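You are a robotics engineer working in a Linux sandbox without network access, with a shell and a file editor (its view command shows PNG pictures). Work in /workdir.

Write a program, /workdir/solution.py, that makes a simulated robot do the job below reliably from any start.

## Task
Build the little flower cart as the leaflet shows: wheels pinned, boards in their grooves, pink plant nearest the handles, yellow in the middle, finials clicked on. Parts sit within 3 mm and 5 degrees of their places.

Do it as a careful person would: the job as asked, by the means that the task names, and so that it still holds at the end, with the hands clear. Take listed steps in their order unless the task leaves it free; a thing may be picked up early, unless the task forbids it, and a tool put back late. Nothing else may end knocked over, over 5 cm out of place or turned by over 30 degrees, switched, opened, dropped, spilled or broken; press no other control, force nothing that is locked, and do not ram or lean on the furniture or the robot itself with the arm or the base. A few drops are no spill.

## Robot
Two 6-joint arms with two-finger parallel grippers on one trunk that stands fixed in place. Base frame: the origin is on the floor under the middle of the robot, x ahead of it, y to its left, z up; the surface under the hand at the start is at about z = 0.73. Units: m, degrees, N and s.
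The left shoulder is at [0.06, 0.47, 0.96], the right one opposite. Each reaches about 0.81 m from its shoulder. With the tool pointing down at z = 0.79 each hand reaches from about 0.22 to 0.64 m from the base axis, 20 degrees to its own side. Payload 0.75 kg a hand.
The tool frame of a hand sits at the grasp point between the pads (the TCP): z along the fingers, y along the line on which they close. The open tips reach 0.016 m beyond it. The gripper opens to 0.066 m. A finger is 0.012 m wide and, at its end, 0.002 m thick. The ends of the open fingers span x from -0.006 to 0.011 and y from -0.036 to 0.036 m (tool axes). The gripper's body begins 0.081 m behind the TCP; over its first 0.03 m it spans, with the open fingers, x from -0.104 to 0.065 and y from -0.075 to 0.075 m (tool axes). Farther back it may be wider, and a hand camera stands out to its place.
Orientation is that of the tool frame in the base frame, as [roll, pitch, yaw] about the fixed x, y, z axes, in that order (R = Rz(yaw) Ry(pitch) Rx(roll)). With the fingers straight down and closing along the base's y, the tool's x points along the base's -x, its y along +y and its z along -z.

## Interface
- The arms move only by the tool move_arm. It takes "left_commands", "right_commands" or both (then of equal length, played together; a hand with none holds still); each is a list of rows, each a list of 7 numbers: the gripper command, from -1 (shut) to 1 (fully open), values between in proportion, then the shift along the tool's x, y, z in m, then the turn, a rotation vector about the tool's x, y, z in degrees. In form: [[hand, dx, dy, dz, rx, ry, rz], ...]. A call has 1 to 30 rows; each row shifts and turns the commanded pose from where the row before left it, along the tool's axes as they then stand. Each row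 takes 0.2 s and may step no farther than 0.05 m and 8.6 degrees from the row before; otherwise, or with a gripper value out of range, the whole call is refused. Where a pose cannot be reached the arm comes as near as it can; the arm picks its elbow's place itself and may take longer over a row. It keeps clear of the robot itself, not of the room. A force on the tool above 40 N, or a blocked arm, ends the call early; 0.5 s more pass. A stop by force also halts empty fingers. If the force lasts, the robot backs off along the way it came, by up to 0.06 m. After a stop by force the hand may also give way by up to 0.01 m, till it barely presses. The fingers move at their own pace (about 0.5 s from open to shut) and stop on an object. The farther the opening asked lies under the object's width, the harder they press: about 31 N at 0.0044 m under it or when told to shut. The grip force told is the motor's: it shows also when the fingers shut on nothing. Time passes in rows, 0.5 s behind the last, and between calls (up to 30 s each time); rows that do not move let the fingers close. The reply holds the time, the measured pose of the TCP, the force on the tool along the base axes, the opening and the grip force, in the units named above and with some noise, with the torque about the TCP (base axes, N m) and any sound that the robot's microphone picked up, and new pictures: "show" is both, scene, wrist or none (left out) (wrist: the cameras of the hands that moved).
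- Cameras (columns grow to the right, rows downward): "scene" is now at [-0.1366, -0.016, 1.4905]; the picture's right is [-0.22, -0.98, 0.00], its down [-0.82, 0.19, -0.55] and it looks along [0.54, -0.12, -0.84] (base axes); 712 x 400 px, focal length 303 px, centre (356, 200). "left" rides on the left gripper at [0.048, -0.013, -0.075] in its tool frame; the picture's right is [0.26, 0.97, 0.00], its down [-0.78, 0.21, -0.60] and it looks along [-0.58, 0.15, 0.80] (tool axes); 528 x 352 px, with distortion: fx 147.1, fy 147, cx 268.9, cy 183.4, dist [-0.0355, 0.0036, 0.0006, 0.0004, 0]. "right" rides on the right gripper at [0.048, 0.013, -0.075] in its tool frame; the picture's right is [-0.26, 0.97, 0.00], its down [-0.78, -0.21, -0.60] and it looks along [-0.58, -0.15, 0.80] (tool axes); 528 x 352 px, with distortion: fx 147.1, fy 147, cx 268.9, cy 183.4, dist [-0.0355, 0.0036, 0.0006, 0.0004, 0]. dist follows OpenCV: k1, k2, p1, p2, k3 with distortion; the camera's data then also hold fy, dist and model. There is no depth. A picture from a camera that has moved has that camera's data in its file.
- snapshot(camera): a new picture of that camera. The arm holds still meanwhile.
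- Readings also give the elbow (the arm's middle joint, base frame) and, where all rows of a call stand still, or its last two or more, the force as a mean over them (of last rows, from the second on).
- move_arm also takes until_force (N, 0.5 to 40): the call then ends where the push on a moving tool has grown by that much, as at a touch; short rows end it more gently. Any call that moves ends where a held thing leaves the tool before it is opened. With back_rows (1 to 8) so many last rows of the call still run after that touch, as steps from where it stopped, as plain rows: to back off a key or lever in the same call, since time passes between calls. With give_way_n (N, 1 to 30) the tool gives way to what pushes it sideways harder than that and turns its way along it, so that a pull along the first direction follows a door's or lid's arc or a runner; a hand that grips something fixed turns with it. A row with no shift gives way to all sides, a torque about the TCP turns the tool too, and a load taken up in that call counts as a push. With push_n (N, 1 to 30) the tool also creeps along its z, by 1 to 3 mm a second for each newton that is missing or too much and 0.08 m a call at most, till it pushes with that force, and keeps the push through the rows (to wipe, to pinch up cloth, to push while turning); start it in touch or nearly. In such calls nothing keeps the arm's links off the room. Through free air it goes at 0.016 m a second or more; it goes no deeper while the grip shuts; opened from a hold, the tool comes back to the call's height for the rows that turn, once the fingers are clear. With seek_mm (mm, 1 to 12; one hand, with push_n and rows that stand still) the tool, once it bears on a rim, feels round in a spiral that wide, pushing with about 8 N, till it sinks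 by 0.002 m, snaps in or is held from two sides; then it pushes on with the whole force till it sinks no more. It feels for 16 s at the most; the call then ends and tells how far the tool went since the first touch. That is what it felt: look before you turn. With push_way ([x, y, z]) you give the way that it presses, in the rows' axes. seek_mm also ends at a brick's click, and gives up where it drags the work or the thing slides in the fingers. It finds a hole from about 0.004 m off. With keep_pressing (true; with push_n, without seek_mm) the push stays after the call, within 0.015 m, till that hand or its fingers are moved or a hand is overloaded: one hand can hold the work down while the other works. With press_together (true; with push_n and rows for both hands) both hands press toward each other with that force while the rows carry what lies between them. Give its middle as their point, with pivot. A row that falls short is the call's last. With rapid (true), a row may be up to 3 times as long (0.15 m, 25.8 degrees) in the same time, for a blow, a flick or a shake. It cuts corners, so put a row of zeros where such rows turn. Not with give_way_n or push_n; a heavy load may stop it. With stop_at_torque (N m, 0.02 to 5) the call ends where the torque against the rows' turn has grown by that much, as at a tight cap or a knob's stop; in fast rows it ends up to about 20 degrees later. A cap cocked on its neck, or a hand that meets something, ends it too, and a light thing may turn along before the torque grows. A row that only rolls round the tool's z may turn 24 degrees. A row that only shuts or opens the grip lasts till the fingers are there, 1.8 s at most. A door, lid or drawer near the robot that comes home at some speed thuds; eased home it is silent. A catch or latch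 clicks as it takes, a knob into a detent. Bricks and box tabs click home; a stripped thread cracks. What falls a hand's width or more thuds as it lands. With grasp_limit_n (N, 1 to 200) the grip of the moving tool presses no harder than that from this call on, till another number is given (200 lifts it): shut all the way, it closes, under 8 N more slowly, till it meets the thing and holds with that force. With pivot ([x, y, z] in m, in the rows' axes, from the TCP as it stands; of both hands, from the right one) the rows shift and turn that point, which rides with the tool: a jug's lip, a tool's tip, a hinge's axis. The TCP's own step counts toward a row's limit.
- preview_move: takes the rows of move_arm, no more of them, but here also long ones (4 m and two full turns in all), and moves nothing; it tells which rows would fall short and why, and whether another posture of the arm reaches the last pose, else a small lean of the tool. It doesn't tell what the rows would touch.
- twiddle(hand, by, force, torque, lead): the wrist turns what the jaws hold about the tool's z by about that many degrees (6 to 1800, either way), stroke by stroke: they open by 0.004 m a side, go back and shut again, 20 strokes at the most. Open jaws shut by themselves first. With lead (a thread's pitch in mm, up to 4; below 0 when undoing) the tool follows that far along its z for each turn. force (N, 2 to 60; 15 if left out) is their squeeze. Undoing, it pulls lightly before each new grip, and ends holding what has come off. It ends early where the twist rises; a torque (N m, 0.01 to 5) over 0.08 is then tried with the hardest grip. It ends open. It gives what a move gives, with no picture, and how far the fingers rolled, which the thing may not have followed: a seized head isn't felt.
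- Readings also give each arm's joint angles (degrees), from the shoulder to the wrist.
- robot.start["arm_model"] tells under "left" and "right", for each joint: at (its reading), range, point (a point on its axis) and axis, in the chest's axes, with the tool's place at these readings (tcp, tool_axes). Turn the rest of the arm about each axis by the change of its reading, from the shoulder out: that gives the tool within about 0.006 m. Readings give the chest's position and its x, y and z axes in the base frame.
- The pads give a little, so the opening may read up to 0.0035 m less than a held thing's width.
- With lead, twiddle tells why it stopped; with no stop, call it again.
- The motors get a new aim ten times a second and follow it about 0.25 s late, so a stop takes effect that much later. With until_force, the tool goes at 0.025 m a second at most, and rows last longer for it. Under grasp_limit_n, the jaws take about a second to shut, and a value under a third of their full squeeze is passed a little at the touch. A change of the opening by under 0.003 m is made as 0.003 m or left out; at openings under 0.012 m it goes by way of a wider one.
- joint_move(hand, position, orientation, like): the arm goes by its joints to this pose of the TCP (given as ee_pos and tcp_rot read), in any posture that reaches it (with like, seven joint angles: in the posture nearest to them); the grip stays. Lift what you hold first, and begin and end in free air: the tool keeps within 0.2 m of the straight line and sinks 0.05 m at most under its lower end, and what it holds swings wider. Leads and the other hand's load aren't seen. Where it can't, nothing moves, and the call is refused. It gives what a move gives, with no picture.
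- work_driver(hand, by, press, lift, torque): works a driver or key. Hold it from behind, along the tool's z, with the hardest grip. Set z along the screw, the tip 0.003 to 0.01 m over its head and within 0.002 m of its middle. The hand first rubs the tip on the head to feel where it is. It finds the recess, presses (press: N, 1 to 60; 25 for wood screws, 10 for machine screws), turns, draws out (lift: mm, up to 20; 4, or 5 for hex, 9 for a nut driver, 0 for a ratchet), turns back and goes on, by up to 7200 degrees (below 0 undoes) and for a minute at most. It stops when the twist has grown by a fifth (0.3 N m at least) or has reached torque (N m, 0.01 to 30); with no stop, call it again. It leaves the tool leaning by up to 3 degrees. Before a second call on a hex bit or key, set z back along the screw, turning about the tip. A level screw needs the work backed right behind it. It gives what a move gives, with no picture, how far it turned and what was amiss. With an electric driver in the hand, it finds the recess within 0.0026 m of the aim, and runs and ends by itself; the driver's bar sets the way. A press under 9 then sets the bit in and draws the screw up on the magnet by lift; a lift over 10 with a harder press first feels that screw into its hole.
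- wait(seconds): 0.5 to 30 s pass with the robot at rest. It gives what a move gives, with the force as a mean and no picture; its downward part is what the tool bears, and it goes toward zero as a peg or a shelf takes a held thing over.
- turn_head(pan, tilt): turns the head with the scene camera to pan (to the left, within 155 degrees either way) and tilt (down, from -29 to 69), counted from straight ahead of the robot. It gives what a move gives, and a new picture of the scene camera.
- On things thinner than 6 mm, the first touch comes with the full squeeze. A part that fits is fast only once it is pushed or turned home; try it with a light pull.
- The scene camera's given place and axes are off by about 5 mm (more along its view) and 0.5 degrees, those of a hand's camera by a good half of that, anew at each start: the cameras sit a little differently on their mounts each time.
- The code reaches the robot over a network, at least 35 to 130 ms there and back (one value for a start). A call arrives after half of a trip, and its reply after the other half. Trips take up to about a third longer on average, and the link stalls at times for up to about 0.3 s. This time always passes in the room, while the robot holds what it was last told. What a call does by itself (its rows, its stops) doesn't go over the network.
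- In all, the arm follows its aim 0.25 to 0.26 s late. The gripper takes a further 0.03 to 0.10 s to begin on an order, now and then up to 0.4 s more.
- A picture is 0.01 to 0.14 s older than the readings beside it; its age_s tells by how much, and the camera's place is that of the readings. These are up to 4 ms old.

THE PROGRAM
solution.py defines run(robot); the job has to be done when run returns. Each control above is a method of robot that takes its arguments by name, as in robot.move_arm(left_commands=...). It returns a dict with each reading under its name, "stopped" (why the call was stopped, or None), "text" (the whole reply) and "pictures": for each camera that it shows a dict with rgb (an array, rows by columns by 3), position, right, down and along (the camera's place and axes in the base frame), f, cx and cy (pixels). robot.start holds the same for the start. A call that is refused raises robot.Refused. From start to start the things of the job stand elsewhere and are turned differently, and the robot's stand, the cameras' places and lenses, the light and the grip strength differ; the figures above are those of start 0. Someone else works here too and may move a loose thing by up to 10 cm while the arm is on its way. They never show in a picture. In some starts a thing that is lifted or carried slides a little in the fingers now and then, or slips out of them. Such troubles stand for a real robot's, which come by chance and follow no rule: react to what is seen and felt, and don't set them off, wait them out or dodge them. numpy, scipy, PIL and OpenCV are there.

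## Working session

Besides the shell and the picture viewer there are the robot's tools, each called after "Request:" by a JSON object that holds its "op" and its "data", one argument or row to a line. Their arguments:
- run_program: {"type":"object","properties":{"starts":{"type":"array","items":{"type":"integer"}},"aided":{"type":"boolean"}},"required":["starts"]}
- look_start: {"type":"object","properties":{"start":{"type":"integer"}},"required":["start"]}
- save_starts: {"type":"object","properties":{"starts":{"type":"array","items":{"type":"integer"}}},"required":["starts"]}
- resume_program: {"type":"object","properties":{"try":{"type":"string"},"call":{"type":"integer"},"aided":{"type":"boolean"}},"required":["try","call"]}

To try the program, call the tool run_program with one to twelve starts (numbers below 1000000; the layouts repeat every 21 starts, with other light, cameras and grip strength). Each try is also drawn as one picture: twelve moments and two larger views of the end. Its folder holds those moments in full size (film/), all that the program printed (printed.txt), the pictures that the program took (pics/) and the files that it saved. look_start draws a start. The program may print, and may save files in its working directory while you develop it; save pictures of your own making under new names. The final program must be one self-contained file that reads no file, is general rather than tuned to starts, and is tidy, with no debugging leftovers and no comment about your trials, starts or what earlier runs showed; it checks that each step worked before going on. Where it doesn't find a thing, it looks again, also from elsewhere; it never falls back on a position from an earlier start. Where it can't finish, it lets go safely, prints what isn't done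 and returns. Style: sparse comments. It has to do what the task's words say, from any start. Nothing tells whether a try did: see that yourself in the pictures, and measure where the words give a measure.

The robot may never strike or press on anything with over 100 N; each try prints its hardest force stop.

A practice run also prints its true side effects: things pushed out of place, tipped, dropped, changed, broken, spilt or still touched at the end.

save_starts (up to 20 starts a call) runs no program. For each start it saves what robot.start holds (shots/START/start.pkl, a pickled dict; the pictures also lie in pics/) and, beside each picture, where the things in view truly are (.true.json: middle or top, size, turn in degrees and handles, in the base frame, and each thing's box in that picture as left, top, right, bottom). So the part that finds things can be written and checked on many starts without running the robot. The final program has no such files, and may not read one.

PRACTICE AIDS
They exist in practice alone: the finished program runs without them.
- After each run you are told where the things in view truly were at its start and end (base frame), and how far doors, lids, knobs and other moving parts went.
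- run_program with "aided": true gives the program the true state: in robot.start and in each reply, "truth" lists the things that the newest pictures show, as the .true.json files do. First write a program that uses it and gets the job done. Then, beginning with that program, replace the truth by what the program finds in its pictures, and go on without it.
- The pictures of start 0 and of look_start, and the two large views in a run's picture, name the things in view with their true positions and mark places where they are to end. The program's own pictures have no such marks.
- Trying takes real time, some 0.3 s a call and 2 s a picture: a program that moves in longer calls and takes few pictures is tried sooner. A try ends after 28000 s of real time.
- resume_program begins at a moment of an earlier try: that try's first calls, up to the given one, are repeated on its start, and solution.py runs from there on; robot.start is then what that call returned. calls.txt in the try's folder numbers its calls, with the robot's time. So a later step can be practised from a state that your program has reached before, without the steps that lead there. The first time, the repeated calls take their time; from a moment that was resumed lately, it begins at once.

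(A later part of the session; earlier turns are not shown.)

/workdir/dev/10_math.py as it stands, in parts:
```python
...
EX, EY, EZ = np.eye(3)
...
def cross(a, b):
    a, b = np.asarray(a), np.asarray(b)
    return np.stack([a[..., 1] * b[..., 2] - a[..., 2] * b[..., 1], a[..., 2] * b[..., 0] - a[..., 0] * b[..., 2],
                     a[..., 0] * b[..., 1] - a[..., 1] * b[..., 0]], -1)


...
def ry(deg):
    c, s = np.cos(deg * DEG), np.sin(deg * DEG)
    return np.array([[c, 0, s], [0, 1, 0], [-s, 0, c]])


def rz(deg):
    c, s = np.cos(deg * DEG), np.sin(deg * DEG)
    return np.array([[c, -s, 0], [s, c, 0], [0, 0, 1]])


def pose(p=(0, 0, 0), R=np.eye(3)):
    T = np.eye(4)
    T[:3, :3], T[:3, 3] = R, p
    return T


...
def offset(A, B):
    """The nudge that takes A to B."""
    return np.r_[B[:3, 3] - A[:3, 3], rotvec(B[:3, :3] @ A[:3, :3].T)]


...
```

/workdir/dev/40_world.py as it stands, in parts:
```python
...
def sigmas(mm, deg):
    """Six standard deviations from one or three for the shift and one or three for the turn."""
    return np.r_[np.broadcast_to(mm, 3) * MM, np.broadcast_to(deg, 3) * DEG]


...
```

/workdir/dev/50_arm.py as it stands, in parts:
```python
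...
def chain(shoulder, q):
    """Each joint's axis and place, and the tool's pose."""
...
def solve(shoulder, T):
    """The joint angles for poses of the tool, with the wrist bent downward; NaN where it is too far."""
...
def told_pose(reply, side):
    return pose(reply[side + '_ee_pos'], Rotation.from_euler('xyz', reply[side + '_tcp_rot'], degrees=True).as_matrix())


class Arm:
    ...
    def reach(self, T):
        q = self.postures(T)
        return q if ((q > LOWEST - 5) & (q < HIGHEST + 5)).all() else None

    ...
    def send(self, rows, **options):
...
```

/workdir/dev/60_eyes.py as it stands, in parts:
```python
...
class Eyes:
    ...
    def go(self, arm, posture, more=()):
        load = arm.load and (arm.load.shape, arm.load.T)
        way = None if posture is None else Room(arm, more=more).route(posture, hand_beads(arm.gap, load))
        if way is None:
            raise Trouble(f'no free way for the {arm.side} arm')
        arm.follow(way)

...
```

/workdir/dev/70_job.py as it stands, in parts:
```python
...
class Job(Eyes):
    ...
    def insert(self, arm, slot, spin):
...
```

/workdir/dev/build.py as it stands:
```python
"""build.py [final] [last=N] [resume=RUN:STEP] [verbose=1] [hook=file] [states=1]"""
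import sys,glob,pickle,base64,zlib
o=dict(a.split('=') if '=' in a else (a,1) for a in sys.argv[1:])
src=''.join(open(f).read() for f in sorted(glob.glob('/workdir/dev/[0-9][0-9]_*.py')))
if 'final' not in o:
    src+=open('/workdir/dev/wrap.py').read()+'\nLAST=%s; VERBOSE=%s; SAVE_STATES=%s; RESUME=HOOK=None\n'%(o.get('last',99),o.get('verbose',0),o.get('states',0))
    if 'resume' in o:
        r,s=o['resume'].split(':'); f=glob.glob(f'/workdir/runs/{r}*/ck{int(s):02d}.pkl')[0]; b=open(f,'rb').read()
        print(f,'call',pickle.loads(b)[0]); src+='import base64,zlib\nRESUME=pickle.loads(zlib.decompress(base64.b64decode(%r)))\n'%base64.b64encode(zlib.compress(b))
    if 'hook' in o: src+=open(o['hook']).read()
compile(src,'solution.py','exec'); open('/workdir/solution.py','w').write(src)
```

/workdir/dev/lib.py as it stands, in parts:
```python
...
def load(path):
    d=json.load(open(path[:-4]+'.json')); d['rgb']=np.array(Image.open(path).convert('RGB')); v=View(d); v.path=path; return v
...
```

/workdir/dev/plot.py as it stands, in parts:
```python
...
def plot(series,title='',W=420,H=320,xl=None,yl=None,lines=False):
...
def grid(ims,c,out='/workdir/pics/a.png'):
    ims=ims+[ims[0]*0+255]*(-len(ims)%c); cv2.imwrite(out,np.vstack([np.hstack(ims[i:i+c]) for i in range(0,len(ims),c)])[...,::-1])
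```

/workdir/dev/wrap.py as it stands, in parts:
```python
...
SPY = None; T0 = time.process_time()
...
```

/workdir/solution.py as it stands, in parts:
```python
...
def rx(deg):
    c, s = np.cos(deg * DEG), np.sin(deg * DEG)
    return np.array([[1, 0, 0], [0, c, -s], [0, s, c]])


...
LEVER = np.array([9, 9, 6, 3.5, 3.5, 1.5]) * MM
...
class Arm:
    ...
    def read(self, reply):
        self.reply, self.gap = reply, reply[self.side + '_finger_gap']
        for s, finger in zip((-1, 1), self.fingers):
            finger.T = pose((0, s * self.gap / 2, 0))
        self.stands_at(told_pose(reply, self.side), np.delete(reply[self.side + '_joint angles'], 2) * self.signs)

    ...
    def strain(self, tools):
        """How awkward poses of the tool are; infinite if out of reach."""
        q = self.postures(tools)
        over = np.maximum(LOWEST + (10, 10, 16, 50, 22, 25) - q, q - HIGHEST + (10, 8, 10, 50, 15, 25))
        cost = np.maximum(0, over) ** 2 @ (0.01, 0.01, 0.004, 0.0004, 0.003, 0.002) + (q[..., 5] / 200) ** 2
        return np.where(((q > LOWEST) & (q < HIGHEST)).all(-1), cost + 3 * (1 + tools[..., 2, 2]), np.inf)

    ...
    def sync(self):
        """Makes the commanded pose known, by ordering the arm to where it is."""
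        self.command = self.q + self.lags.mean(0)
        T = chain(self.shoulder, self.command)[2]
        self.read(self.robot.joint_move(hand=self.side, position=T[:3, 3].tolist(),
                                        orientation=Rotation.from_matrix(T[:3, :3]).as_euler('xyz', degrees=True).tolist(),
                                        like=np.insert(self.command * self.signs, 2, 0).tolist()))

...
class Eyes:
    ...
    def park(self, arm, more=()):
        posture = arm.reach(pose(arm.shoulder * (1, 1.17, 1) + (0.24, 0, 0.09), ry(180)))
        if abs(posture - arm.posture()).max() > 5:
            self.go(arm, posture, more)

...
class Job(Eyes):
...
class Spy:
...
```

View /workdir/pics/a.png

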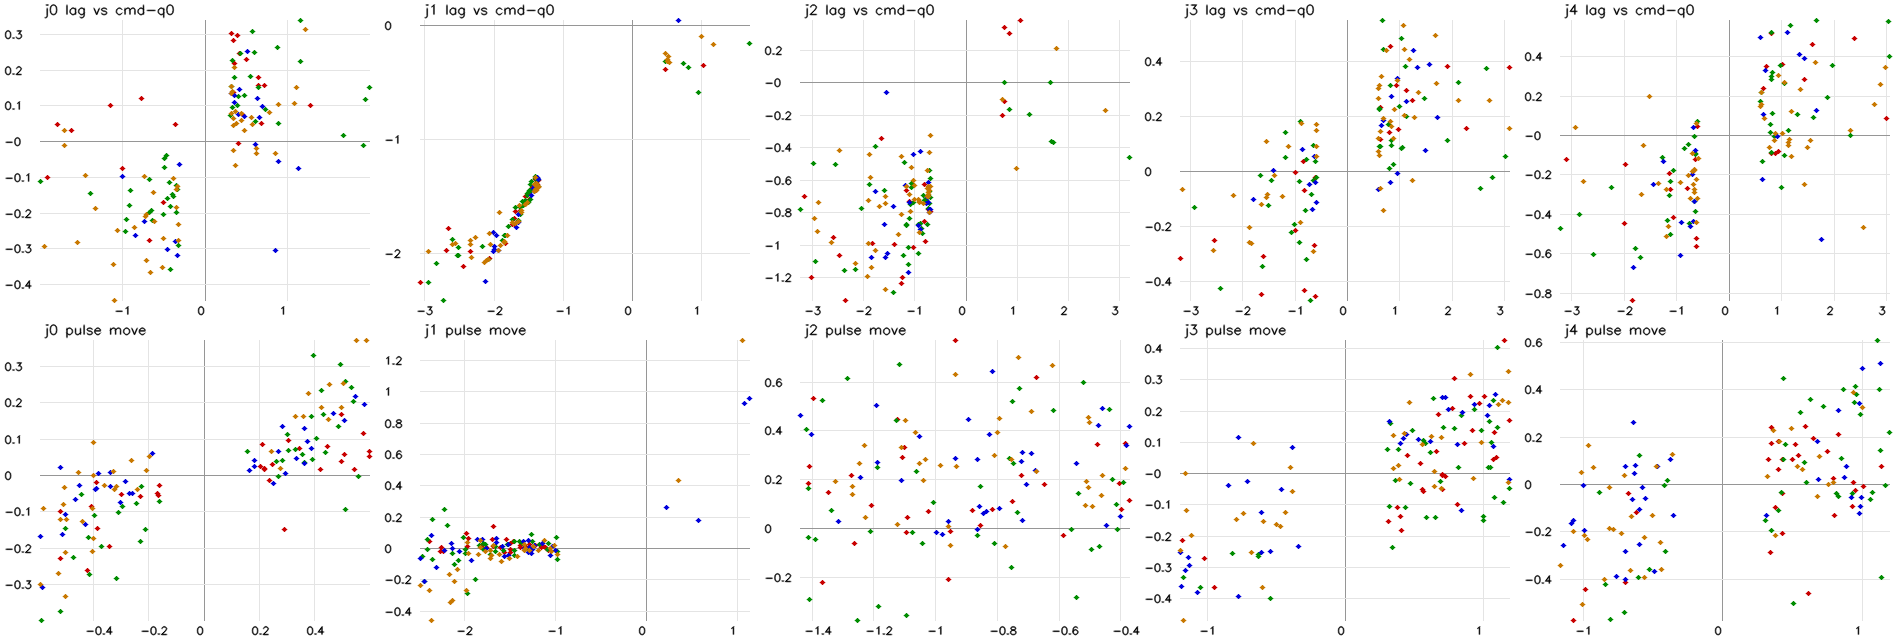

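```bash
cd /workdir; cat > /tmp/a.py <<'E'
exec(open('dev/lib.py').read()); np.set_printoptions(precision=2,suppress=True,linewidth=200)
D=pickle.load(open('runs/013_start0/servo.pkl','rb'))
for side,s in (('left',1),('right',-1)):
    R=[d for d in D if d['side']==side and d['tag']=='ramp']; lag=np.array([d['cmds'][-1]-d['q'] for d in R]); S=np.array([d['s'] for d in R]); mv=np.array([d['q']-d['q0'] for d in R])
    res=np.zeros_like(lag)
    for j in range(6):
        for k in (-1,1): m=S[:,j]==k; res[m,j]=lag[m,j]-lag[m,j].mean()
    print(np.corrcoef(res.T)); 
    for j in (0,2,3,4,5):
        A=np.c_[np.ones(len(R)),S]; k=np.linalg.lstsq(A,lag[:,j],rcond=None)[0]; print(j,k,(lag[:,j]-A@k).std(), 'auto',np.corrcoef(res[1:,j],res[:-1,j])[0,1].round(2))
for d in D[:26]: print(d['tag'][:4],len(d['cmds']),'dc',d['cmds'][-1]-d['c0'],'dq',d['q']-d['q0'],'lag',d['cmds'][-1]-d['q'])
E
python /tmp/a.py; for r in 007 008 009 010; do echo == $r; tail -22 runs/${r}_*/solution.py | cut -c1-220; done | head -100
```

```text
[[ 1.    0.   -0.21 -0.57  0.3   0.73]
 [ 0.    1.    0.02  0.05  0.17 -0.16]
 [-0.21  0.02  1.   -0.01 -0.69 -0.03]
 [-0.57  0.05 -0.01  1.   -0.08 -0.67]
 [ 0.3   0.17 -0.69 -0.08  1.    0.18]
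 [ 0.73 -0.16 -0.03 -0.67  0.18  1.  ]]
0 [ 0.01  0.15 -0.01 -0.01 -0.04 -0.01 -0.  ] 0.09224635482667293 auto 0.09
2 [-0.46  0.08 -0.01  0.38  0.01 -0.04  0.04] 0.2137266800434131 auto 0.06
3 [ 0.05 -0.01  0.    0.02  0.18  0.03  0.01] 0.1626528681237663 auto -0.07
4 [-0.05 -0.04 -0.    0.01 -0.    0.25 -0.03] 0.21697872636726845 auto 0.1
5 [ 0.03  0.01  0.03 -0.04 -0.06 -0.05  0.18] 0.18043996996006947 auto -0.06
[[ 1.    0.1   0.06 -0.65  0.    0.74]
 [ 0.1   1.   -0.03 -0.01  0.29 -0.01]
 [ 0.06 -0.03  1.    0.03 -0.76  0.13]
 [-0.65 -0.01  0.03  1.   -0.02 -0.73]
 [ 0.    0.29 -0.76 -0.02  1.   -0.11]
 [ 0.74 -0.01  0.13 -0.73 -0.11  1.  ]]
0 [-0.06  0.14  0.03 -0.01 -0.02 -0.01  0.  ] 0.1024875321117324 auto 0.46
2 [-0.49 -0.   -0.08  0.31 -0.03 -0.04  0.01] 0.20983232604342186 auto 0.16
3 [ 0.06  0.02 -0.07  0.04  0.14  0.02 -0.  ] 0.1405423213067085 auto -0.03
4 [-0.04  0.02  0.05  0.01  0.04  0.18  0.03] 0.20224651701046237 auto 0.13
5 [-0.09 -0.04  0.04 -0.03 -0.01 -0.    0.19] 0.2011724107434966 auto 0.21
ramp 2 dc [-0.57  2.11  1.49  1.31 -0.78 -1.59] dq [-0.41  1.08  1.44  0.92 -0.78 -0.93] lag [-0.22 -0.34 -0.19  0.2  -0.07 -0.31]
hold 5 dc [0. 0. 0. 0. 0. 0.] dq [-0.01  0.06 -0.01 -0.02  0.05  0.  ] lag [-0.21 -0.4  -0.18  0.22 -0.12 -0.31]
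rela 1 dc [ 0.21 -0.05  0.18 -0.22  0.12  0.31] dq [ 0.03  0.    0.41 -0.04 -0.22  0.03] lag [-0.03 -0.45 -0.41  0.04  0.22 -0.03]
ramp 2 dc [ 0.5  -1.1  -0.75 -1.1   0.83  1.09] dq [ 0.35 -0.01 -0.28 -0.84  0.79  0.84] lag [ 0.13 -1.54 -0.87 -0.22  0.27  0.21]
rela 1 dc [-0.13  1.09  0.87  0.22 -0.27 -0.21] dq [ 0.    0.04 -0.02  0.1   0.1  -0.06] lag [-0.   -0.49  0.02 -0.1  -0.1   0.06]
rest 10 dc [0. 0. 0. 0. 0. 0.] dq [-0.01 -0.01  0.28 -0.01 -0.16 -0.01] lag [ 0.01 -0.47 -0.26 -0.09  0.07  0.07]
ramp 1 dc [-1.79 -2.18 -2.09 -2.45 -3.16  3.53] dq [-1.83 -0.88 -1.01 -2.29 -2.97  3.22] lag [ 0.05 -1.78 -1.34 -0.25 -0.12  0.38]
rela 1 dc [-0.05  1.33  1.34  0.25  0.12 -0.38] dq [ 0.02  0.04  0.41 -0.19 -0.06  0.13] lag [-0.02 -0.49 -0.41  0.19  0.06 -0.13]
ramp 4 dc [ 0.41 -0.99 -0.37  0.62  0.75 -0.62] dq [ 0.28 -0.08 -0.06  0.5   0.89 -0.26] lag [ 0.1  -1.4  -0.72  0.31 -0.09 -0.49]
hold 5 dc [0. 0. 0. 0. 0. 0.] dq [ 0.01  0.02 -0.13 -0.    0.11  0.01] lag [ 0.09 -1.41 -0.59  0.32 -0.2  -0.5 ]
rela 1 dc [-0.09  0.96  0.59 -0.32  0.2   0.5 ] dq [ 0.03 -0.04  0.48  0.11 -0.13 -0.15] lag [-0.03 -0.41 -0.48 -0.11  0.13  0.15]
ramp 1 dc [ 0.74  1.43 -0.92  1.36  1.46 -1.69] dq [ 0.56  1.38 -0.41  0.99  1.12 -1.56] lag [ 0.16 -0.35 -0.99  0.26  0.46  0.02]
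rela 1 dc [-0.16 -0.1   0.99 -0.26 -0.46 -0.02] dq [ 0.03  0.13 -0.03  0.03  0.21  0.1 ] lag [-0.03 -0.58  0.03 -0.03 -0.21 -0.1 ]
rest 10 dc [0. 0. 0. 0. 0. 0.] dq [-0.04  0.03  0.02  0.12  0.05 -0.11] lag [ 0.01 -0.61  0.01 -0.15 -0.26  0.01]
ramp 4 dc [ 0.88 -1.56 -1.61  1.63  1.88 -2.11] dq [ 0.84 -0.23 -0.94  1.21  1.52 -1.7 ] lag [ 0.05 -1.94 -0.66  0.26  0.09 -0.39]
rela 1 dc [-0.05  1.49  0.66 -0.26 -0.09  0.39] dq [ 0.02 -0.06  0.08 -0.21 -0.05  0.04] lag [-0.02 -0.39 -0.08  0.21  0.05 -0.04]
ramp 2 dc [-0.33 -1.01 -0.68 -0.81 -0.7  -0.65] dq [-0.22 -0.06  0.11 -0.58 -0.56 -0.66] lag [-0.12 -1.34 -0.87 -0.02 -0.09 -0.03]
hold 5 dc [0. 0. 0. 0. 0. 0.] dq [ 0.   -0.02 -0.03 -0.1  -0.07  0.06] lag [-0.12 -1.32 -0.84  0.08 -0.02 -0.09]
rela 1 dc [ 0.12  0.87  0.84 -0.08  0.02  0.09] dq [ 0.01  0.06  0.17  0.1  -0.11 -0.05] lag [-0.01 -0.51 -0.17 -0.1   0.11  0.05]
ramp 4 dc [-0.66  1.31 -0.93 -0.82 -1.23  1.22] dq [-0.56  1.18 -0.34 -0.67 -0.62  0.79] lag [-0.11 -0.37 -0.75 -0.26 -0.5   0.48]
rela 1 dc [ 0.11 -0.08  0.75  0.26  0.5  -0.48] dq [ 0.02  0.07  0.38  0.06 -0.14 -0.03] lag [-0.02 -0.52 -0.38 -0.06  0.14  0.03]
rest 10 dc [0. 0. 0. 0. 0. 0.] dq [-0.03  0.05 -0.03  0.11  0.09 -0.1 ] lag [ 0.01 -0.58 -0.35 -0.17  0.05  0.13]
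ramp 2 dc [ 0.3  -0.82 -0.34 -0.48  0.58 -0.82] dq [ 0.23 -0.07 -0.1  -0.75  0.76 -0.04] lag [ 0.07 -1.32 -0.59  0.1  -0.13 -0.66]
rela 1 dc [-0.07  0.87  0.59 -0.1   0.13  0.66] dq [-0.03  0.03  0.31  0.09 -0.12 -0.09] lag [ 0.03 -0.48 -0.31 -0.09  0.12  0.09]
ramp 2 dc [ 0.29 -0.89  1.07  0.69  0.47 -0.71] dq [ 0.16 -0.01  0.76  0.38  0.42 -0.29] lag [ 0.16 -1.36 -0.    0.22  0.17 -0.34]
hold 5 dc [0. 0. 0. 0. 0. 0.] dq [ 0.   -0.04  0.07 -0.   -0.03  0.  ] lag [ 0.15 -1.32 -0.07  0.22  0.2  -0.34]
== 007
    M=np.diag([1.,-1,1])
    def both(tag,d,rot=(0,0,0),n=1,still=0,**kw):
        rows={}
        for A,m in((L,np.eye(3)),(R,M)):
            p0,R0=A.p,A.R
            rows[A.side+'_commands']=[A.row(p0+m@np.array(d)*0.001*t,R0@Rot.from_rotvec(np.array(rot)*t,degrees=True).as_matrix()) for t in np.arange(1,n+1)/n]+[[1.0]+[0.0]*6]*still
        r=robot.move_arm(**rows,**kw); S.append((tag,(L.p,L.R),(R.p,R.R),{k:v for k,v in r.items() if k not in('pictures','truth')})); return r
    pl,Rl=np.array((0.52,0.47,1.05)),Ry(-20)@DOWN
    L.goq(ik('left',pl,Rl)); R.goq(ik('right',M@pl,Rl))
    both('pre',(0,0,-20),n=4)
    for i in range(8): both('tiny',(0,0,-0.05))
    for i in range(8): both('0.3',(0,0,-0.3))
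    for i in range(10): both('1',(0,0,-1))
    for i in range(10): both('1x5',(0,0,-1),n=5)
    for i in range(10): both('1+still',(0,0,-1),still=3)
    for i in range(10): both('5',(0,0,-5))
    for i in range(10): both('5x10',(0,0,-5),n=10)
    for i in range(8): both('2uf',(0,0,-2),n=2,until_force=20)
    for i in range(8): both('roll',(0,0,0),(0,0,2))
    for i in range(12): both('y0.5',(0,0.5,0))
    for i in range(12): both('y-0.5',(0,-0.5,0))
    pickle.dump(S,open('servo.pkl','wb'))
== 008
                for l in (lift,lift*0.7,lift*0.4,0):
                    qq=ik(s.side,pp+[0,0,l],RR,s.q)
                    if qq is not None: break
                s.goq(qq,quiet=True)
        s.goq(q); s.snap()
def run(robot):
    L=Arm(robot,'left'); R=Arm(robot,'right'); S=[]
    M=np.diag([1.,-1,1])
    pl,Rl=np.array((0.56,0.47,0.95)),Ry(-10)@DOWN
    Q=[ik('left',pl,Rl),ik('right',M@pl,Rl)]
    def both(tag,dl,dr,n=1,**kw):
        rows={}
        for k,(A,d) in enumerate(((L,dl),(R,dr))):
            rows[A.side+'_commands']=[A.row(*fk(A.side,Q[k]+d*t)) for t in np.arange(1,n+1)/n]; Q[k]=Q[k]+d
        r=robot.move_arm(**rows,**kw); S.append((tag,Q[0],Q[1],{k:v for k,v in r.items() if k not in('pictures','truth')})); return r
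    L.goq(Q[0]); R.goq(Q[1]); I=np.eye(6)
    robot.wait(seconds=30)
    for a,b,st in((0,4,(0.025,0.05)),(1,3,(0.05,0.05)),(2,0,(0.05,0.1))):
        for i in range(34): both(f'{a}{b}',I[a]*st[0],I[b]*st[1])
        for i in range(16): both(f'{a}{b}',-I[a]*st[0]*2,-I[b]*st[1]*2)
        robot.wait(seconds=20)
    pickle.dump(S,open('servo.pkl','wb'))
== 009
                    if qq is not None: break
                s.goq(qq,quiet=True)
        s.goq(q); s.snap()
def run(robot):
    L=Arm(robot,'left'); R=Arm(robot,'right'); S=[]
    M=np.diag([1.,-1,1])
    pl,Rl=np.array((0.56,0.47,0.95)),Ry(-10)@DOWN
    Q=[ik('left',pl,Rl),ik('right',M@pl,Rl)]
    def jm(side,q):
        p,Rm=fk(side,q)
        return robot.joint_move(hand=side,position=[float(x) for x in p],orientation=[float(x) for x in Rot.from_matrix(Rm).as_euler('xyz',degrees=True)],like=[float(x) for x in np.insert(q,2,0)])
    def both(tag,dl,dr):
        for k,(A,d) in enumerate(((L,dl),(R,dr))):
            Q[k]=Q[k]+d; r=jm(A.side,Q[k])
        S.append((tag,Q[0],Q[1],{k:v for k,v in r.items() if k not in('pictures','truth')})); return r
    I=np.eye(6); r=both('x',I[0]*0,I[0]*0); print(r['text'][:700]); print(Q)
    robot.wait(seconds=30)
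    for a,b,st in((0,4,(0.025,0.05)),(1,3,(0.1,0.05)),(2,0,(0.05,0.05))):
        for i in range(20): both(f'{a}{b}',I[a]*st[0],I[b]*st[1])
        for i in range(12): r=both(f'{a}{b}',-I[a]*st[0]*2,-I[b]*st[1]*2)
        print(r['time'])
    pickle.dump(S,open('servo.pkl','wb'))
== 010
        s.goq(q); s.snap()
def run(robot):
    L=Arm(robot,'left'); R=Arm(robot,'right'); S=[]
    M=np.diag([1.,-1,1])
    pl,Rl=np.array((0.56,0.47,0.95)),Ry(-10)@DOWN
    Q=[ik('left',pl,Rl),ik('right',M@pl,Rl)]
    def jm(side,q):
        p,Rm=fk(side,q)
        return robot.joint_move(hand=side,position=[float(x) for x in p],orientation=[float(x) for x in Rot.from_matrix(Rm).as_euler('xyz',degrees=True)],like=[float(x) for x in np.insert(q,2,0)])
    for k,A in enumerate((L,R)): jm(A.side,Q[k]); A.p,A.R=fk(A.side,Q[k])
    def both(tag,dl,dr,n=1,**kw):
        rows={}
        for k,(A,d) in enumerate(((L,dl),(R,dr))):
            Q[k]=Q[k]+d; p,Rm=fk(A.side,Q[k])
            rows[A.side+'_commands']=[A.row(p,Rm@Rz(3)) if k==0 else A.row(p+[0,0,0.003],Rm),A.row(p,Rm)]
        r=robot.move_arm(**rows,**kw); S.append((tag,Q[0],Q[1],{k:v for k,v in r.items() if k not in('pictures','truth')})); return r
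    I=np.eye(6)
    robot.wait(seconds=20)
    for a,b,st in((3,3,(0.05,0.05)),(0,0,(0.025,0.025)),(4,4,(0.05,0.05))):
        for i in range(22): both(f'{a}{b}',I[a]*st[0],I[b]*st[1])
        for i in range(14): both(f'{a}{b}',-I[a]*st[0]*2,-I[b]*st[1]*2)
    pickle.dump(S,open('servo.pkl','wb'))
```

```bash
cd /workdir; cat > /tmp/h.py <<'E'
def HOOK(job):
    D=[]; arm=job.arms[0]
    job.go(arm,arm.reach(pose((0.36,0.03,0.95),rz(-50)@ry(165)))); home=arm.command.copy()
    def log(tag,r): D.append(dict(tag=tag,c=arm.command.copy(),q=arm.q.copy(),t=SPY.t,T=told_pose(r,'left'),C=chain(arm.shoulder,arm.command)[2],text=r['text']))
    def do(tag,cmds,**k):
        rows=[]
        for c in cmds: rows+=arm.rows(c)
        log(tag,arm.send(rows,**k))
    def wait(tag,s):
        r=SPY.wait(seconds=s); arm.read(r); log(tag,r)
    away=home+np.array([1.5,-3,-2,2,2,2])
    for i in range(20): wait('wait',1)
    for i in range(20): do('zero1',[home])
    for i in range(20): do('zero10',[home]*10)
    for i in range(20): do('back',[away,away]+list(np.linspace(away,home,4)))
    for i in range(12): do('backslow',[away,away]+list(np.linspace(away,home,25)))
    for i in range(12): do('backuf',[away,away]+list(np.linspace(away,home,4)),until_force=35)
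    def jm(c):
        arm.command=c; T=chain(arm.shoulder,c)[2]
        r=SPY.joint_move(hand=arm.side, position=T[:3, 3].tolist(),orientation=Rotation.from_matrix(T[:3, :3]).as_euler('xyz', degrees=True).tolist(),like=np.insert(c * arm.signs, 2, 0).tolist()); arm.read(r); return r
    for i in range(20): jm(away); log('jm',jm(home))
    for i in range(12): log('jm0',jm(home))
    pickle.dump(D,open('servo.pkl','wb'))
E
python dev/build.py resume=012:2 last=1 hook=/tmp/h.py
cat > /tmp/a.py <<'E'
exec(open('dev/lib.py').read()); exec(open('dev/plot.py').read()); np.set_printoptions(precision=2,suppress=True,linewidth=200)
D=pickle.load(open(sorted(glob.glob('runs/*/servo.pkl'))[-1],'rb')); x=np.arange(len(D))
e=np.array([offset(d['C'],d['T']) for d in D])/sigmas(1,1); l=np.array([d['c']-d['q'] for d in D])
grid([plot([(x,e[:,k]) for k in range(3)],'pos',1800,lines=True),plot([(x,e[:,k]) for k in range(3,6)],'rot',1800,lines=True),plot([(x,l[:,k]) for k in range(6)],'lag',1800,lines=True)],1)
for tag in dict.fromkeys(d['tag'] for d in D):
    k=[i for i,d in enumerate(D) if d['tag']==tag]; print(tag,k[0],e[k].mean(0),e[k].std(0),'dt %.1f'%((D[k[-1]]['t']-D[k[0]]['t'])/(len(k)-1)))
E
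```

```text
/workdir/runs/012_start0/ck02.pkl call 56
```

Request:
{"op": "resume_program", "data": {
  "try": "012_start0",
  "call": 56,
  "aided": true
}}

```text
start 0: the program ran to its end; ended at 438 s after 157 calls; force stops 0; side effects: none; picture: runs/014_start0/film.png
truly, at the start (base frame, m): cart chassis middle [0.443, 0.021, 0.777], turned 89.0 degrees; side board middle [0.423, 0.309, 0.755], turned -87.0 degrees; side board middle [0.473, 0.312, 0.755], turned -87.0 degrees; tail board middle [0.522, 0.315, 0.755], turned -87.0 degrees; cart wheel middle [0.552, -0.227, 0.782], turned -88.0 degrees; canopy pole middle [0.557, -0.336, 0.813], turned -88.0 degrees; cart wheel middle [0.612, -0.224, 0.782], turned -88.0 degrees; canopy pole middle [0.617, -0.334, 0.813], turned -88.0 degrees; striped canopy middle [0.625, 0.213, 0.754], turned -93.0 degrees; pink potted plant middle [0.468, -0.198, 0.766], turned -85.0 degrees; yellow potted plant middle [0.321, -0.331, 0.766], turned -66.0 degrees; purple potted plant middle [0.361, -0.244, 0.766], turned 62.0 degrees; ball finial middle [0.597, 0.479, 0.739], turned -61.0 degrees; ball finial middle [0.607, 0.045, 0.739], turned 159.0 degrees; board rack middle [0.473, 0.312, 0.739], turned -87.0 degrees; wheel rack middle [0.584, -0.27, 0.743], turned -88.0 degrees
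truly, at the end (base frame, m): cart chassis middle [0.346, -0.026, 0.777], turned 89.0 degrees; side board middle [0.423, 0.309, 0.755], turned -87.0 degrees; side board middle [0.473, 0.312, 0.755], turned -87.0 degrees; tail board middle [0.522, 0.315, 0.755], turned -87.0 degrees; cart wheel middle [0.552, -0.227, 0.782], turned -88.0 degrees; canopy pole middle [0.557, -0.336, 0.813], turned -88.0 degrees; cart wheel middle [0.612, -0.224, 0.782], turned -88.0 degrees; canopy pole middle [0.617, -0.334, 0.813], turned -88.0 degrees; striped canopy middle [0.625, 0.213, 0.754], turned -93.0 degrees; pink potted plant middle [0.468, -0.198, 0.766], turned -85.0 degrees; yellow potted plant middle [0.321, -0.331, 0.766], turned -66.0 degrees; purple potted plant middle [0.361, -0.244, 0.766], turned 62.0 degrees; ball finial middle [0.597, 0.479, 0.739], turned -61.0 degrees; ball finial middle [0.607, 0.045, 0.739], turned 159.0 degrees; flower dish middle [0.475, -0.55, 0.738], turned -90.0 degrees; board rack middle [0.473, 0.312, 0.739], turned -87.0 degrees
ended at step 2
```

```bash
cd /workdir; python /tmp/a.py
```

```text
wait 0 [  0.81   0.45 -16.91   1.8    1.03   0.17] [0.13 0.29 1.37 0.12 0.1  0.  ] dt 1.6
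zero1 20 [  1.1    0.85 -14.09   1.54   0.8    0.17] [0.03 0.06 0.35 0.04 0.04 0.  ] dt 0.8
zero10 40 [  1.34   1.07 -12.02   1.38   0.65   0.19] [0.16 0.07 0.66 0.04 0.04 0.04] dt 2.6
back 60 [ 1.65  1.14 -2.32  0.55  0.11  0.16] [0.79 0.64 1.05 0.07 0.13 0.13] dt 1.8
backslow 80 [ 3.38 -1.09 -3.71  0.37 -0.09  0.27] [1.14 0.93 1.14 0.13 0.1  0.11] dt 6.0
backuf 92 [ 4.67 -3.25 -2.43  0.13 -0.13  0.29] [0.59 0.64 0.74 0.08 0.11 0.15] dt 4.5
jm 104 [-0.13  1.5  -3.    0.69  0.15 -0.13] [0.26 0.29 0.26 0.1  0.1  0.1 ] dt 1.7
jm0 124 [-0.24  1.55 -4.6   0.68  0.16 -0.25] [0.15 0.09 0.68 0.06 0.05 0.  ] dt 0.8
```

View /workdir/pics/a.png

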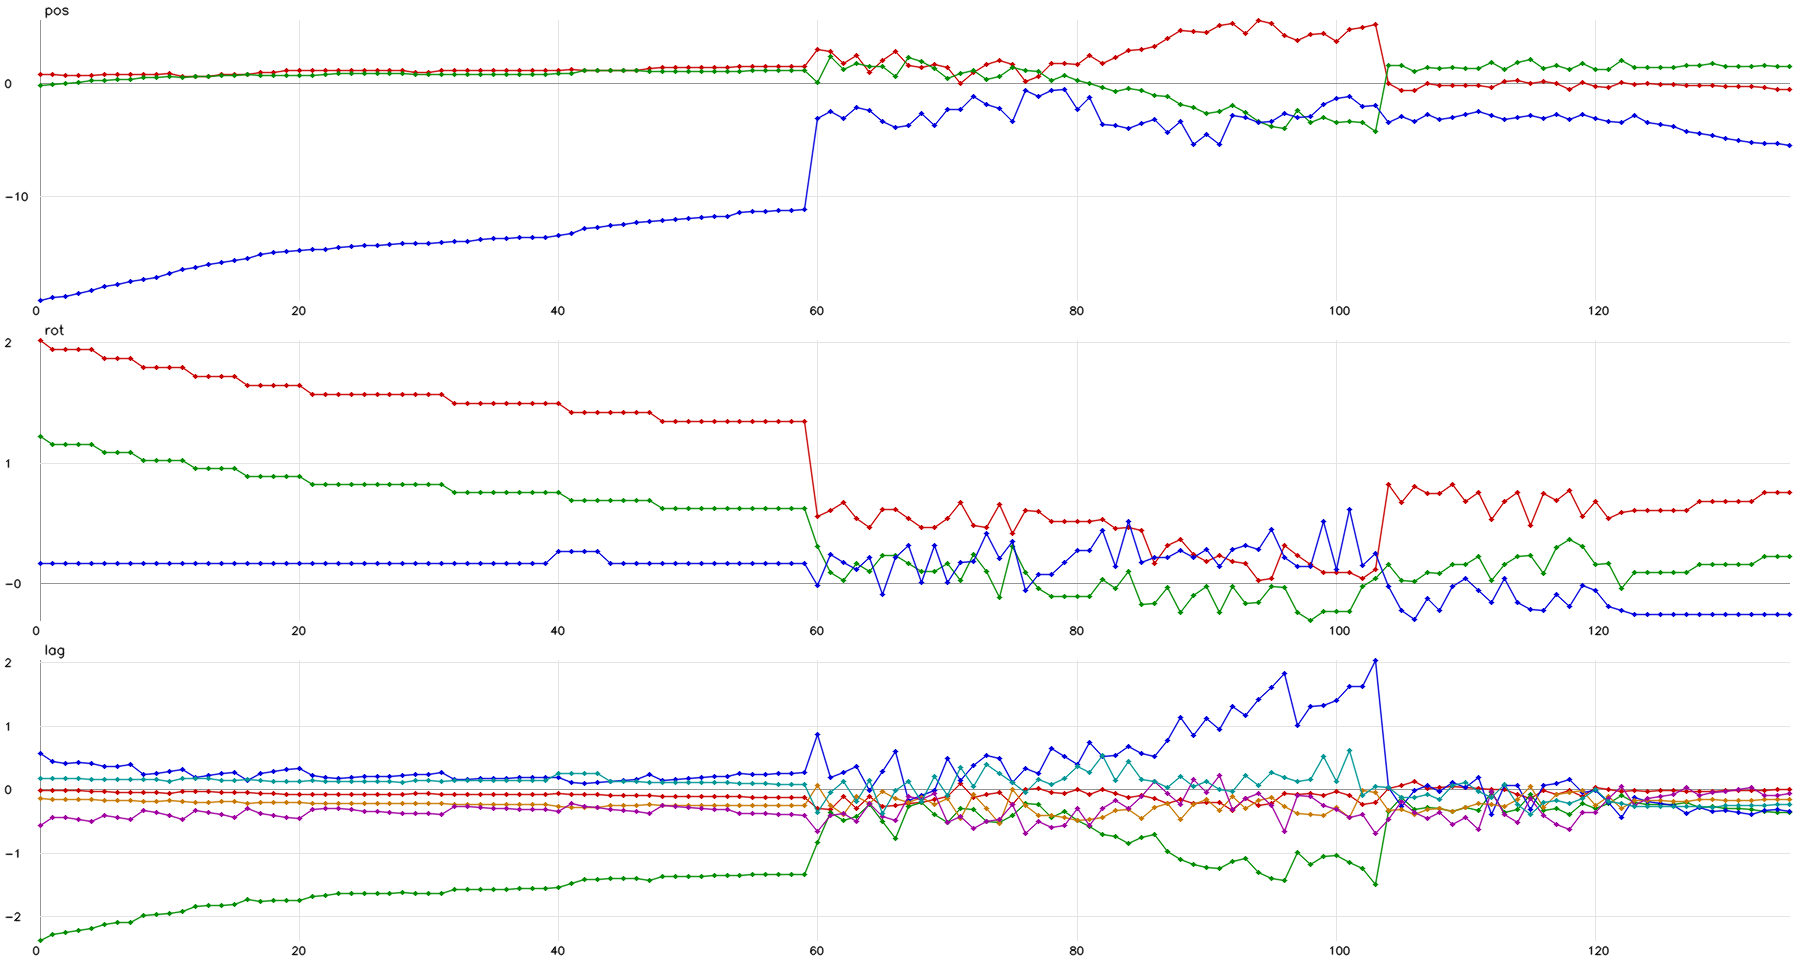

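```bash
cd /workdir; cat > /tmp/b.py <<'E'
exec(open('dev/lib.py').read()); exec(open('dev/plot.py').read()); ims=[]
for run in ('008','009'):
    S=pickle.load(open(glob.glob(f'runs/{run}*/servo.pkl')[0],'rb'))
    for k,(side,s) in enumerate((('left',1),('right',-1))):
        sg=np.array([-s,1,1,-s,1,-s]); C=np.array([x[1+k] for x in S])*sg; Q=np.array([solve(np.array([0.06,s*0.47,0.96]),told_pose(x[3],side)) for x in S]); x=np.arange(len(S))
        for tag,js in (('04',(0,4)),('13',(1,3)),('20',(2,0))):
            m=np.array([t[0]==tag for t in S]); j=js[k]
            ims.append(plot([(x[m],C[m,j]-C[m,j][0]),(x[m],Q[m,j]-C[m,j][0])],f'{run} {side} j{j}',310,300,lines=True))
grid(ims,6)
E
python /tmp/b.py
```

```text
(no output)
```

View /workdir/pics/a.png

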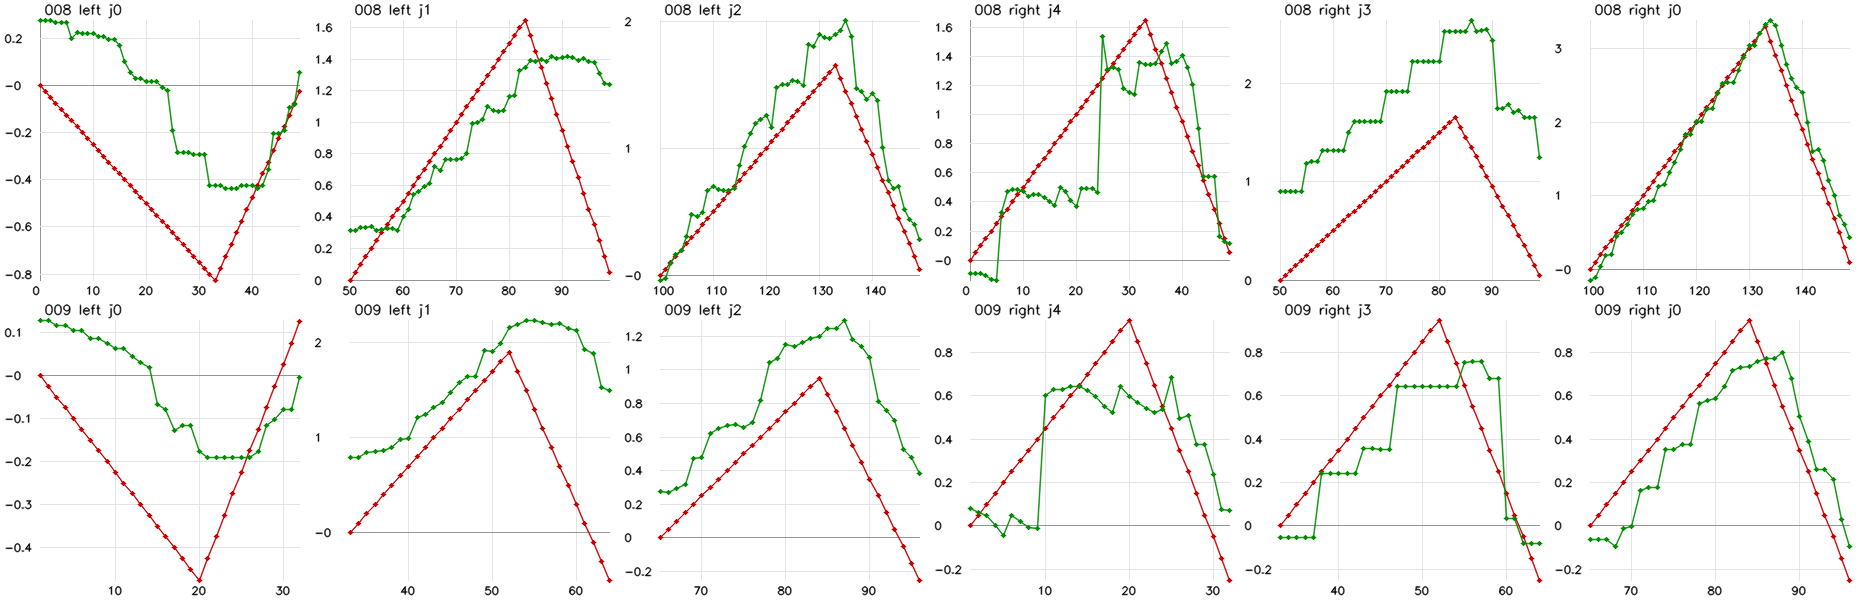

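```bash
cd /workdir; cat > /tmp/h.py <<'E'
def HOOK(job):
    D=[]; rng=np.random.default_rng(1)
    def jm(arm,c,tag,**k):
        q0,c0=arm.q.copy(),arm.command.copy(); arm.command=c; T=chain(arm.shoulder,c)[2]
        r=SPY.joint_move(hand=arm.side, position=T[:3, 3].tolist(),orientation=Rotation.from_matrix(T[:3, :3]).as_euler('xyz', degrees=True).tolist(),like=np.insert(c * arm.signs, 2, 0).tolist()); arm.read(r)
        D.append(dict(side=arm.side,tag=tag,c0=c0,q0=q0,c=c.copy(),q=arm.q.copy(),t=SPY.t,qr=np.delete(r[arm.side+'_joint angles'],2)*arm.signs,F=r[arm.side+'_ft_force'],**k))
    for arm,s in zip(job.arms,(1,-1)):
        for i in range(12):
            while True:
                r=rng.uniform(0.25,0.7); T=pose((0.06+r*np.cos(0.5),s*(0.47-r*np.sin(0.5)),rng.uniform(0.96,1.02)),rz(-s*29)@ry(180-rng.uniform(-10,50))@rx(rng.uniform(-25,25))@rz(rng.uniform(-90,90)))
                if arm.strain(T)<6: break
            home=arm.reach(T)-arm.offsets; jm(arm,home-(0,1,0,0,0,0),'far')
            for k in range(3):
                sg=rng.choice([-1,1],6)
                for way in (sg,-sg):
                    jm(arm,arm.command+way*(np.array([0.3,1.8,0.8,0.6,0.6,0.6])+0.003/LEVER),'rev',way=way)
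                    L=(0.0015,0.003,0.006)[k]
                    jm(arm,arm.command+way*L/LEVER*(1,1,1,0.6,0.6,0.3),'step',way=way,L=L)
        jm(arm,arm.reach(pose(arm.shoulder * (1, 1.17, 1) + (0.24, 0, 0.09), ry(180))),'far')
    pickle.dump(D,open('servo.pkl','wb'))
E
python dev/build.py last=-1 hook=/tmp/h.py; cat >> solution.py <<'E'
def run(robot):
    global SPY, LOGF
    LOGF = open('log.txt', 'w'); SPY = Spy(robot); job=Job(SPY)
    for arm in job.arms: arm.sync(); job.park(arm)
    HOOK(job)
E
```

```text
(no output)
```

Request:
{"op": "run_program", "data": {
  "starts": [1,2],
  "aided": true
}}

```text
start 1: the program ran to its end; ended at 298 s after 320 calls; force stops 0; side effects: none; picture: runs/015_start1/film.png
truly, at the start (base frame, m): cart chassis middle [0.512, 0.028, 0.777], turned -90.0 degrees; side board middle [0.473, 0.294, 0.755], turned -88.0 degrees; side board middle [0.523, 0.296, 0.755], turned -88.0 degrees; tail board middle [0.573, 0.298, 0.755], turned -88.0 degrees; cart wheel middle [0.606, -0.206, 0.782], turned -112.0 degrees; canopy pole middle [0.565, -0.308, 0.813], turned -112.0 degrees; cart wheel middle [0.662, -0.229, 0.782], turned -112.0 degrees; canopy pole middle [0.62, -0.331, 0.813], turned -112.0 degrees; striped canopy middle [0.67, 0.185, 0.754], turned -90.0 degrees; pink potted plant middle [0.362, -0.104, 0.766], turned 44.0 degrees; yellow potted plant middle [0.32, -0.336, 0.766], turned 90.0 degrees; purple potted plant middle [0.324, -0.193, 0.766], turned -1.0 degrees; ball finial middle [0.388, 0.384, 0.739], turned 123.0 degrees
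truly, at the end (base frame, m): cart chassis middle [0.512, 0.028, 0.777], turned -90.0 degrees; side board middle [0.473, 0.294, 0.755], turned -88.0 degrees; side board middle [0.523, 0.296, 0.755], turned -88.0 degrees; tail board middle [0.573, 0.298, 0.755], turned -88.0 degrees; cart wheel middle [0.606, -0.206, 0.782], turned -112.0 degrees; canopy pole middle [0.565, -0.308, 0.813], turned -112.0 degrees; cart wheel middle [0.662, -0.229, 0.782], turned -112.0 degrees; canopy pole middle [0.62, -0.331, 0.813], turned -112.0 degrees; striped canopy middle [0.67, 0.185, 0.754], turned -90.0 degrees; pink potted plant middle [0.362, -0.104, 0.766], turned 44.0 degrees; yellow potted plant middle [0.32, -0.336, 0.766], turned 90.0 degrees; purple potted plant middle [0.324, -0.193, 0.766], turned -1.0 degrees; ball finial middle [0.388, 0.384, 0.739], turned 123.0 degrees; flower dish middle [0.475, -0.55, 0.738], turned -90.0 degrees; leaflet middle [0.423, 0.791, 0.863], turned 180.0 degrees; column sleeve middle [0.545, -0.435, 0.757], turned -90.0 degrees

start 2: the program ran to its end; ended at 315 s after 320 calls; force stops 0; side effects: none; picture: runs/015_start2/film.png
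truly, at the start (base frame, m): cart chassis middle [0.48, 0.059, 0.777], turned -83.0 degrees; side board middle [0.376, 0.36, 0.755], turned -99.0 degrees; side board middle [0.425, 0.353, 0.755], turned -99.0 degrees; tail board middle [0.475, 0.346, 0.755], turned -99.0 degrees; cart wheel middle [0.564, -0.249, 0.782], turned -86.0 degrees; canopy pole middle [0.572, -0.358, 0.813], turned -86.0 degrees; cart wheel middle [0.624, -0.245, 0.782], turned -86.0 degrees; canopy pole middle [0.631, -0.354, 0.813], turned -86.0 degrees; striped canopy middle [0.67, 0.185, 0.754], turned -90.0 degrees; pink potted plant middle [0.411, -0.171, 0.766], turned 176.0 degrees; yellow potted plant middle [0.44, -0.373, 0.766], turned 97.0 degrees; purple potted plant middle [0.228, -0.233, 0.766], turned -97.0 degrees; wheel rack middle [0.597, -0.292, 0.743], turned -86.0 degrees; board rack middle [0.425, 0.353, 0.739], turned -99.0 degrees
truly, at the end (base frame, m): cart chassis middle [0.48, 0.059, 0.777], turned -83.0 degrees; side board middle [0.376, 0.36, 0.755], turned -99.0 degrees; side board middle [0.425, 0.353, 0.755], turned -99.0 degrees; tail board middle [0.475, 0.346, 0.755], turned -99.0 degrees; cart wheel middle [0.564, -0.249, 0.782], turned -86.0 degrees; canopy pole middle [0.572, -0.358, 0.813], turned -86.0 degrees; cart wheel middle [0.624, -0.245, 0.782], turned -86.0 degrees; canopy pole middle [0.631, -0.354, 0.813], turned -86.0 degrees; striped canopy middle [0.67, 0.185, 0.754], turned -90.0 degrees; pink potted plant middle [0.411, -0.171, 0.766], turned 176.0 degrees; yellow potted plant middle [0.44, -0.373, 0.766], turned 97.0 degrees; purple potted plant middle [0.228, -0.233, 0.766], turned -97.0 degrees; flower dish middle [0.475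, -0.55, 0.738], turned -90.0 degrees; leaflet middle [0.423, 0.791, 0.863], turned 180.0 degrees; board rack middle [0.425, 0.353, 0.739], turned -99.0 degrees; column sleeve middle [0.545, -0.435, 0.757], turned -90.0 degrees
```

```bash
cd /workdir; cat > /tmp/a.py <<'E'
exec(open('dev/lib.py').read()); exec(open('dev/plot.py').read()); np.set_printoptions(precision=2,suppress=True,linewidth=200)
ims=[]; DD=[[d for d in pickle.load(open(f,'rb')) if d['side']==side and d['tag']!='far'] for f in sorted(glob.glob('runs/015*/servo.pkl')) for side in ('left','right')]
def grav(q):
    ax,pl,T=chain(np.zeros(3),q); pts=[(pl[1]+pl[2])/2,(pl[2]+pl[3])/2,pl[3]+T[:3,2]*0.08]; m=[0.8,0.7,1.0]
    return np.array([sum(mk*cross(ax[j],p-pl[j])@-EZ for mk,p in list(zip(m,pts))[min(max(j-1,0),2):]) for j in range(6)])*9.81
for D in DD:
    G=np.array([grav(d['q']) for d in D]); lag=np.array([d['c']-d['q'] for d in D]); W=np.array([d['way'] for d in D]); res=[]
    for j in range(6):
        A=np.c_[np.ones(len(D)),W[:,j],G[:,j],abs(G[:,j])*W[:,j]]; k=np.linalg.solve(A.T@A+np.diag([0,0,.01,.01]),A.T@lag[:,j]); r=lag[:,j]-A@k; res.append(r)
        print(j,k,'sd %.2f'%r.std(),[('%.2f±%.2f'%((r*W[:,j])[m].mean(),r[m].std())) for L in (None,0.0015,0.003,0.006) for m in [np.array([d.get('L')==L for d in D])]])
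    print(np.corrcoef(res)[[0,0,1,2,1],[3,5,2,4,4]])
    for j in (0,1,2,4): ims.append(plot([((G[:,j] if j else G[:,1])[W[:,j]==s],lag[W[:,j]==s,j]) for s in (-1,1)],'j%d'%j,400,230))
grid(ims,4)
E
python /tmp/a.py
```

```text
0 [-0.    0.13  0.    0.  ] sd 0.10 ['-0.00±0.10', '-0.02±0.08', '0.01±0.09', '0.02±0.09']
1 [-0.04  0.17 -0.14  0.09] sd 0.11 ['0.04±0.11', '-0.03±0.08', '-0.07±0.12', '-0.02±0.09']
2 [-0.28  0.66 -0.05 -0.07] sd 0.14 ['0.02±0.14', '-0.03±0.12', '-0.06±0.15', '0.04±0.13']
3 [ 0.01  0.19 -0.52  0.03] sd 0.22 ['0.01±0.23', '0.04±0.19', '-0.05±0.23', '-0.01±0.17']
4 [ 0.01  0.19 -0.36  0.15] sd 0.18 ['-0.01±0.17', '-0.02±0.14', '-0.03±0.22', '0.07±0.19']
5 [-0.02  0.18 -0.   -0.  ] sd 0.29 ['0.00±0.29', '-0.02±0.29', '-0.04±0.30', '0.05±0.26']
[-0.74  0.67 -0.78 -0.81  0.65]
0 [0.   0.11 0.   0.  ] sd 0.11 ['0.01±0.09', '-0.01±0.11', '-0.04±0.15', '0.02±0.10']
1 [-0.05  0.14 -0.14  0.09] sd 0.09 ['0.03±0.08', '-0.06±0.11', '-0.03±0.11', '0.02±0.09']
2 [-0.11  0.58 -0.08 -0.04] sd 0.14 ['0.00±0.13', '-0.03±0.14', '0.02±0.13', '0.01±0.15']
3 [ 0.02  0.22 -0.63 -0.13] sd 0.24 ['0.01±0.21', '0.00±0.21', '-0.03±0.33', '0.00±0.23']
4 [-0.02  0.23 -0.35  0.1 ] sd 0.17 ['-0.00±0.16', '-0.05±0.20', '0.03±0.20', '0.04±0.15']
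5 [-0.01  0.19 -0.   -0.  ] sd 0.29 ['0.03±0.25', '0.01±0.27', '-0.08±0.42', '-0.03±0.26']
[-0.7   0.68 -0.7  -0.8   0.62]
0 [-0.    0.19  0.    0.  ] sd 0.10 ['-0.00±0.10', '-0.01±0.09', '-0.00±0.10', '0.01±0.10']
1 [-0.04  0.15 -0.14  0.09] sd 0.09 ['0.01±0.09', '-0.03±0.08', '-0.01±0.08', '0.00±0.11']
2 [-0.49  0.57  0.   -0.04] sd 0.14 ['0.02±0.14', '-0.07±0.15', '0.00±0.14', '-0.00±0.14']
3 [ 0.01  0.15 -0.51  0.13] sd 0.22 ['0.02±0.23', '-0.05±0.21', '-0.05±0.21', '0.04±0.19']
4 [ 0.01  0.18 -0.3   0.03] sd 0.16 ['0.00±0.14', '-0.03±0.18', '-0.02±0.17', '0.04±0.16']
5 [-0.03  0.24 -0.    0.  ] sd 0.28 ['0.04±0.28', '-0.04±0.24', '-0.14±0.32', '0.05±0.23']
[-0.76  0.66 -0.72 -0.83  0.62]
0 [0.02 0.19 0.   0.  ] sd 0.12 ['0.00±0.11', '-0.03±0.12', '0.05±0.12', '-0.02±0.11']
1 [-0.04  0.2  -0.14  0.09] sd 0.11 ['0.02±0.11', '-0.05±0.09', '0.02±0.10', '-0.02±0.11']
2 [-0.3   0.8  -0.04 -0.09] sd 0.15 ['0.01±0.15', '-0.03±0.11', '0.03±0.15', '-0.02±0.18']
3 [-0.02  0.17 -0.77  0.09] sd 0.29 ['0.00±0.31', '-0.02±0.32', '-0.04±0.23', '0.06±0.25']
4 [-0.01  0.23 -0.3  -0.1 ] sd 0.18 ['0.02±0.17', '-0.06±0.18', '-0.02±0.18', '0.03±0.21']
5 [ 0.04  0.18 -0.    0.  ] sd 0.35 ['0.04±0.36', '-0.12±0.40', '0.00±0.26', '0.00±0.28']
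[-0.64  0.6  -0.75 -0.82  0.7 ]
```

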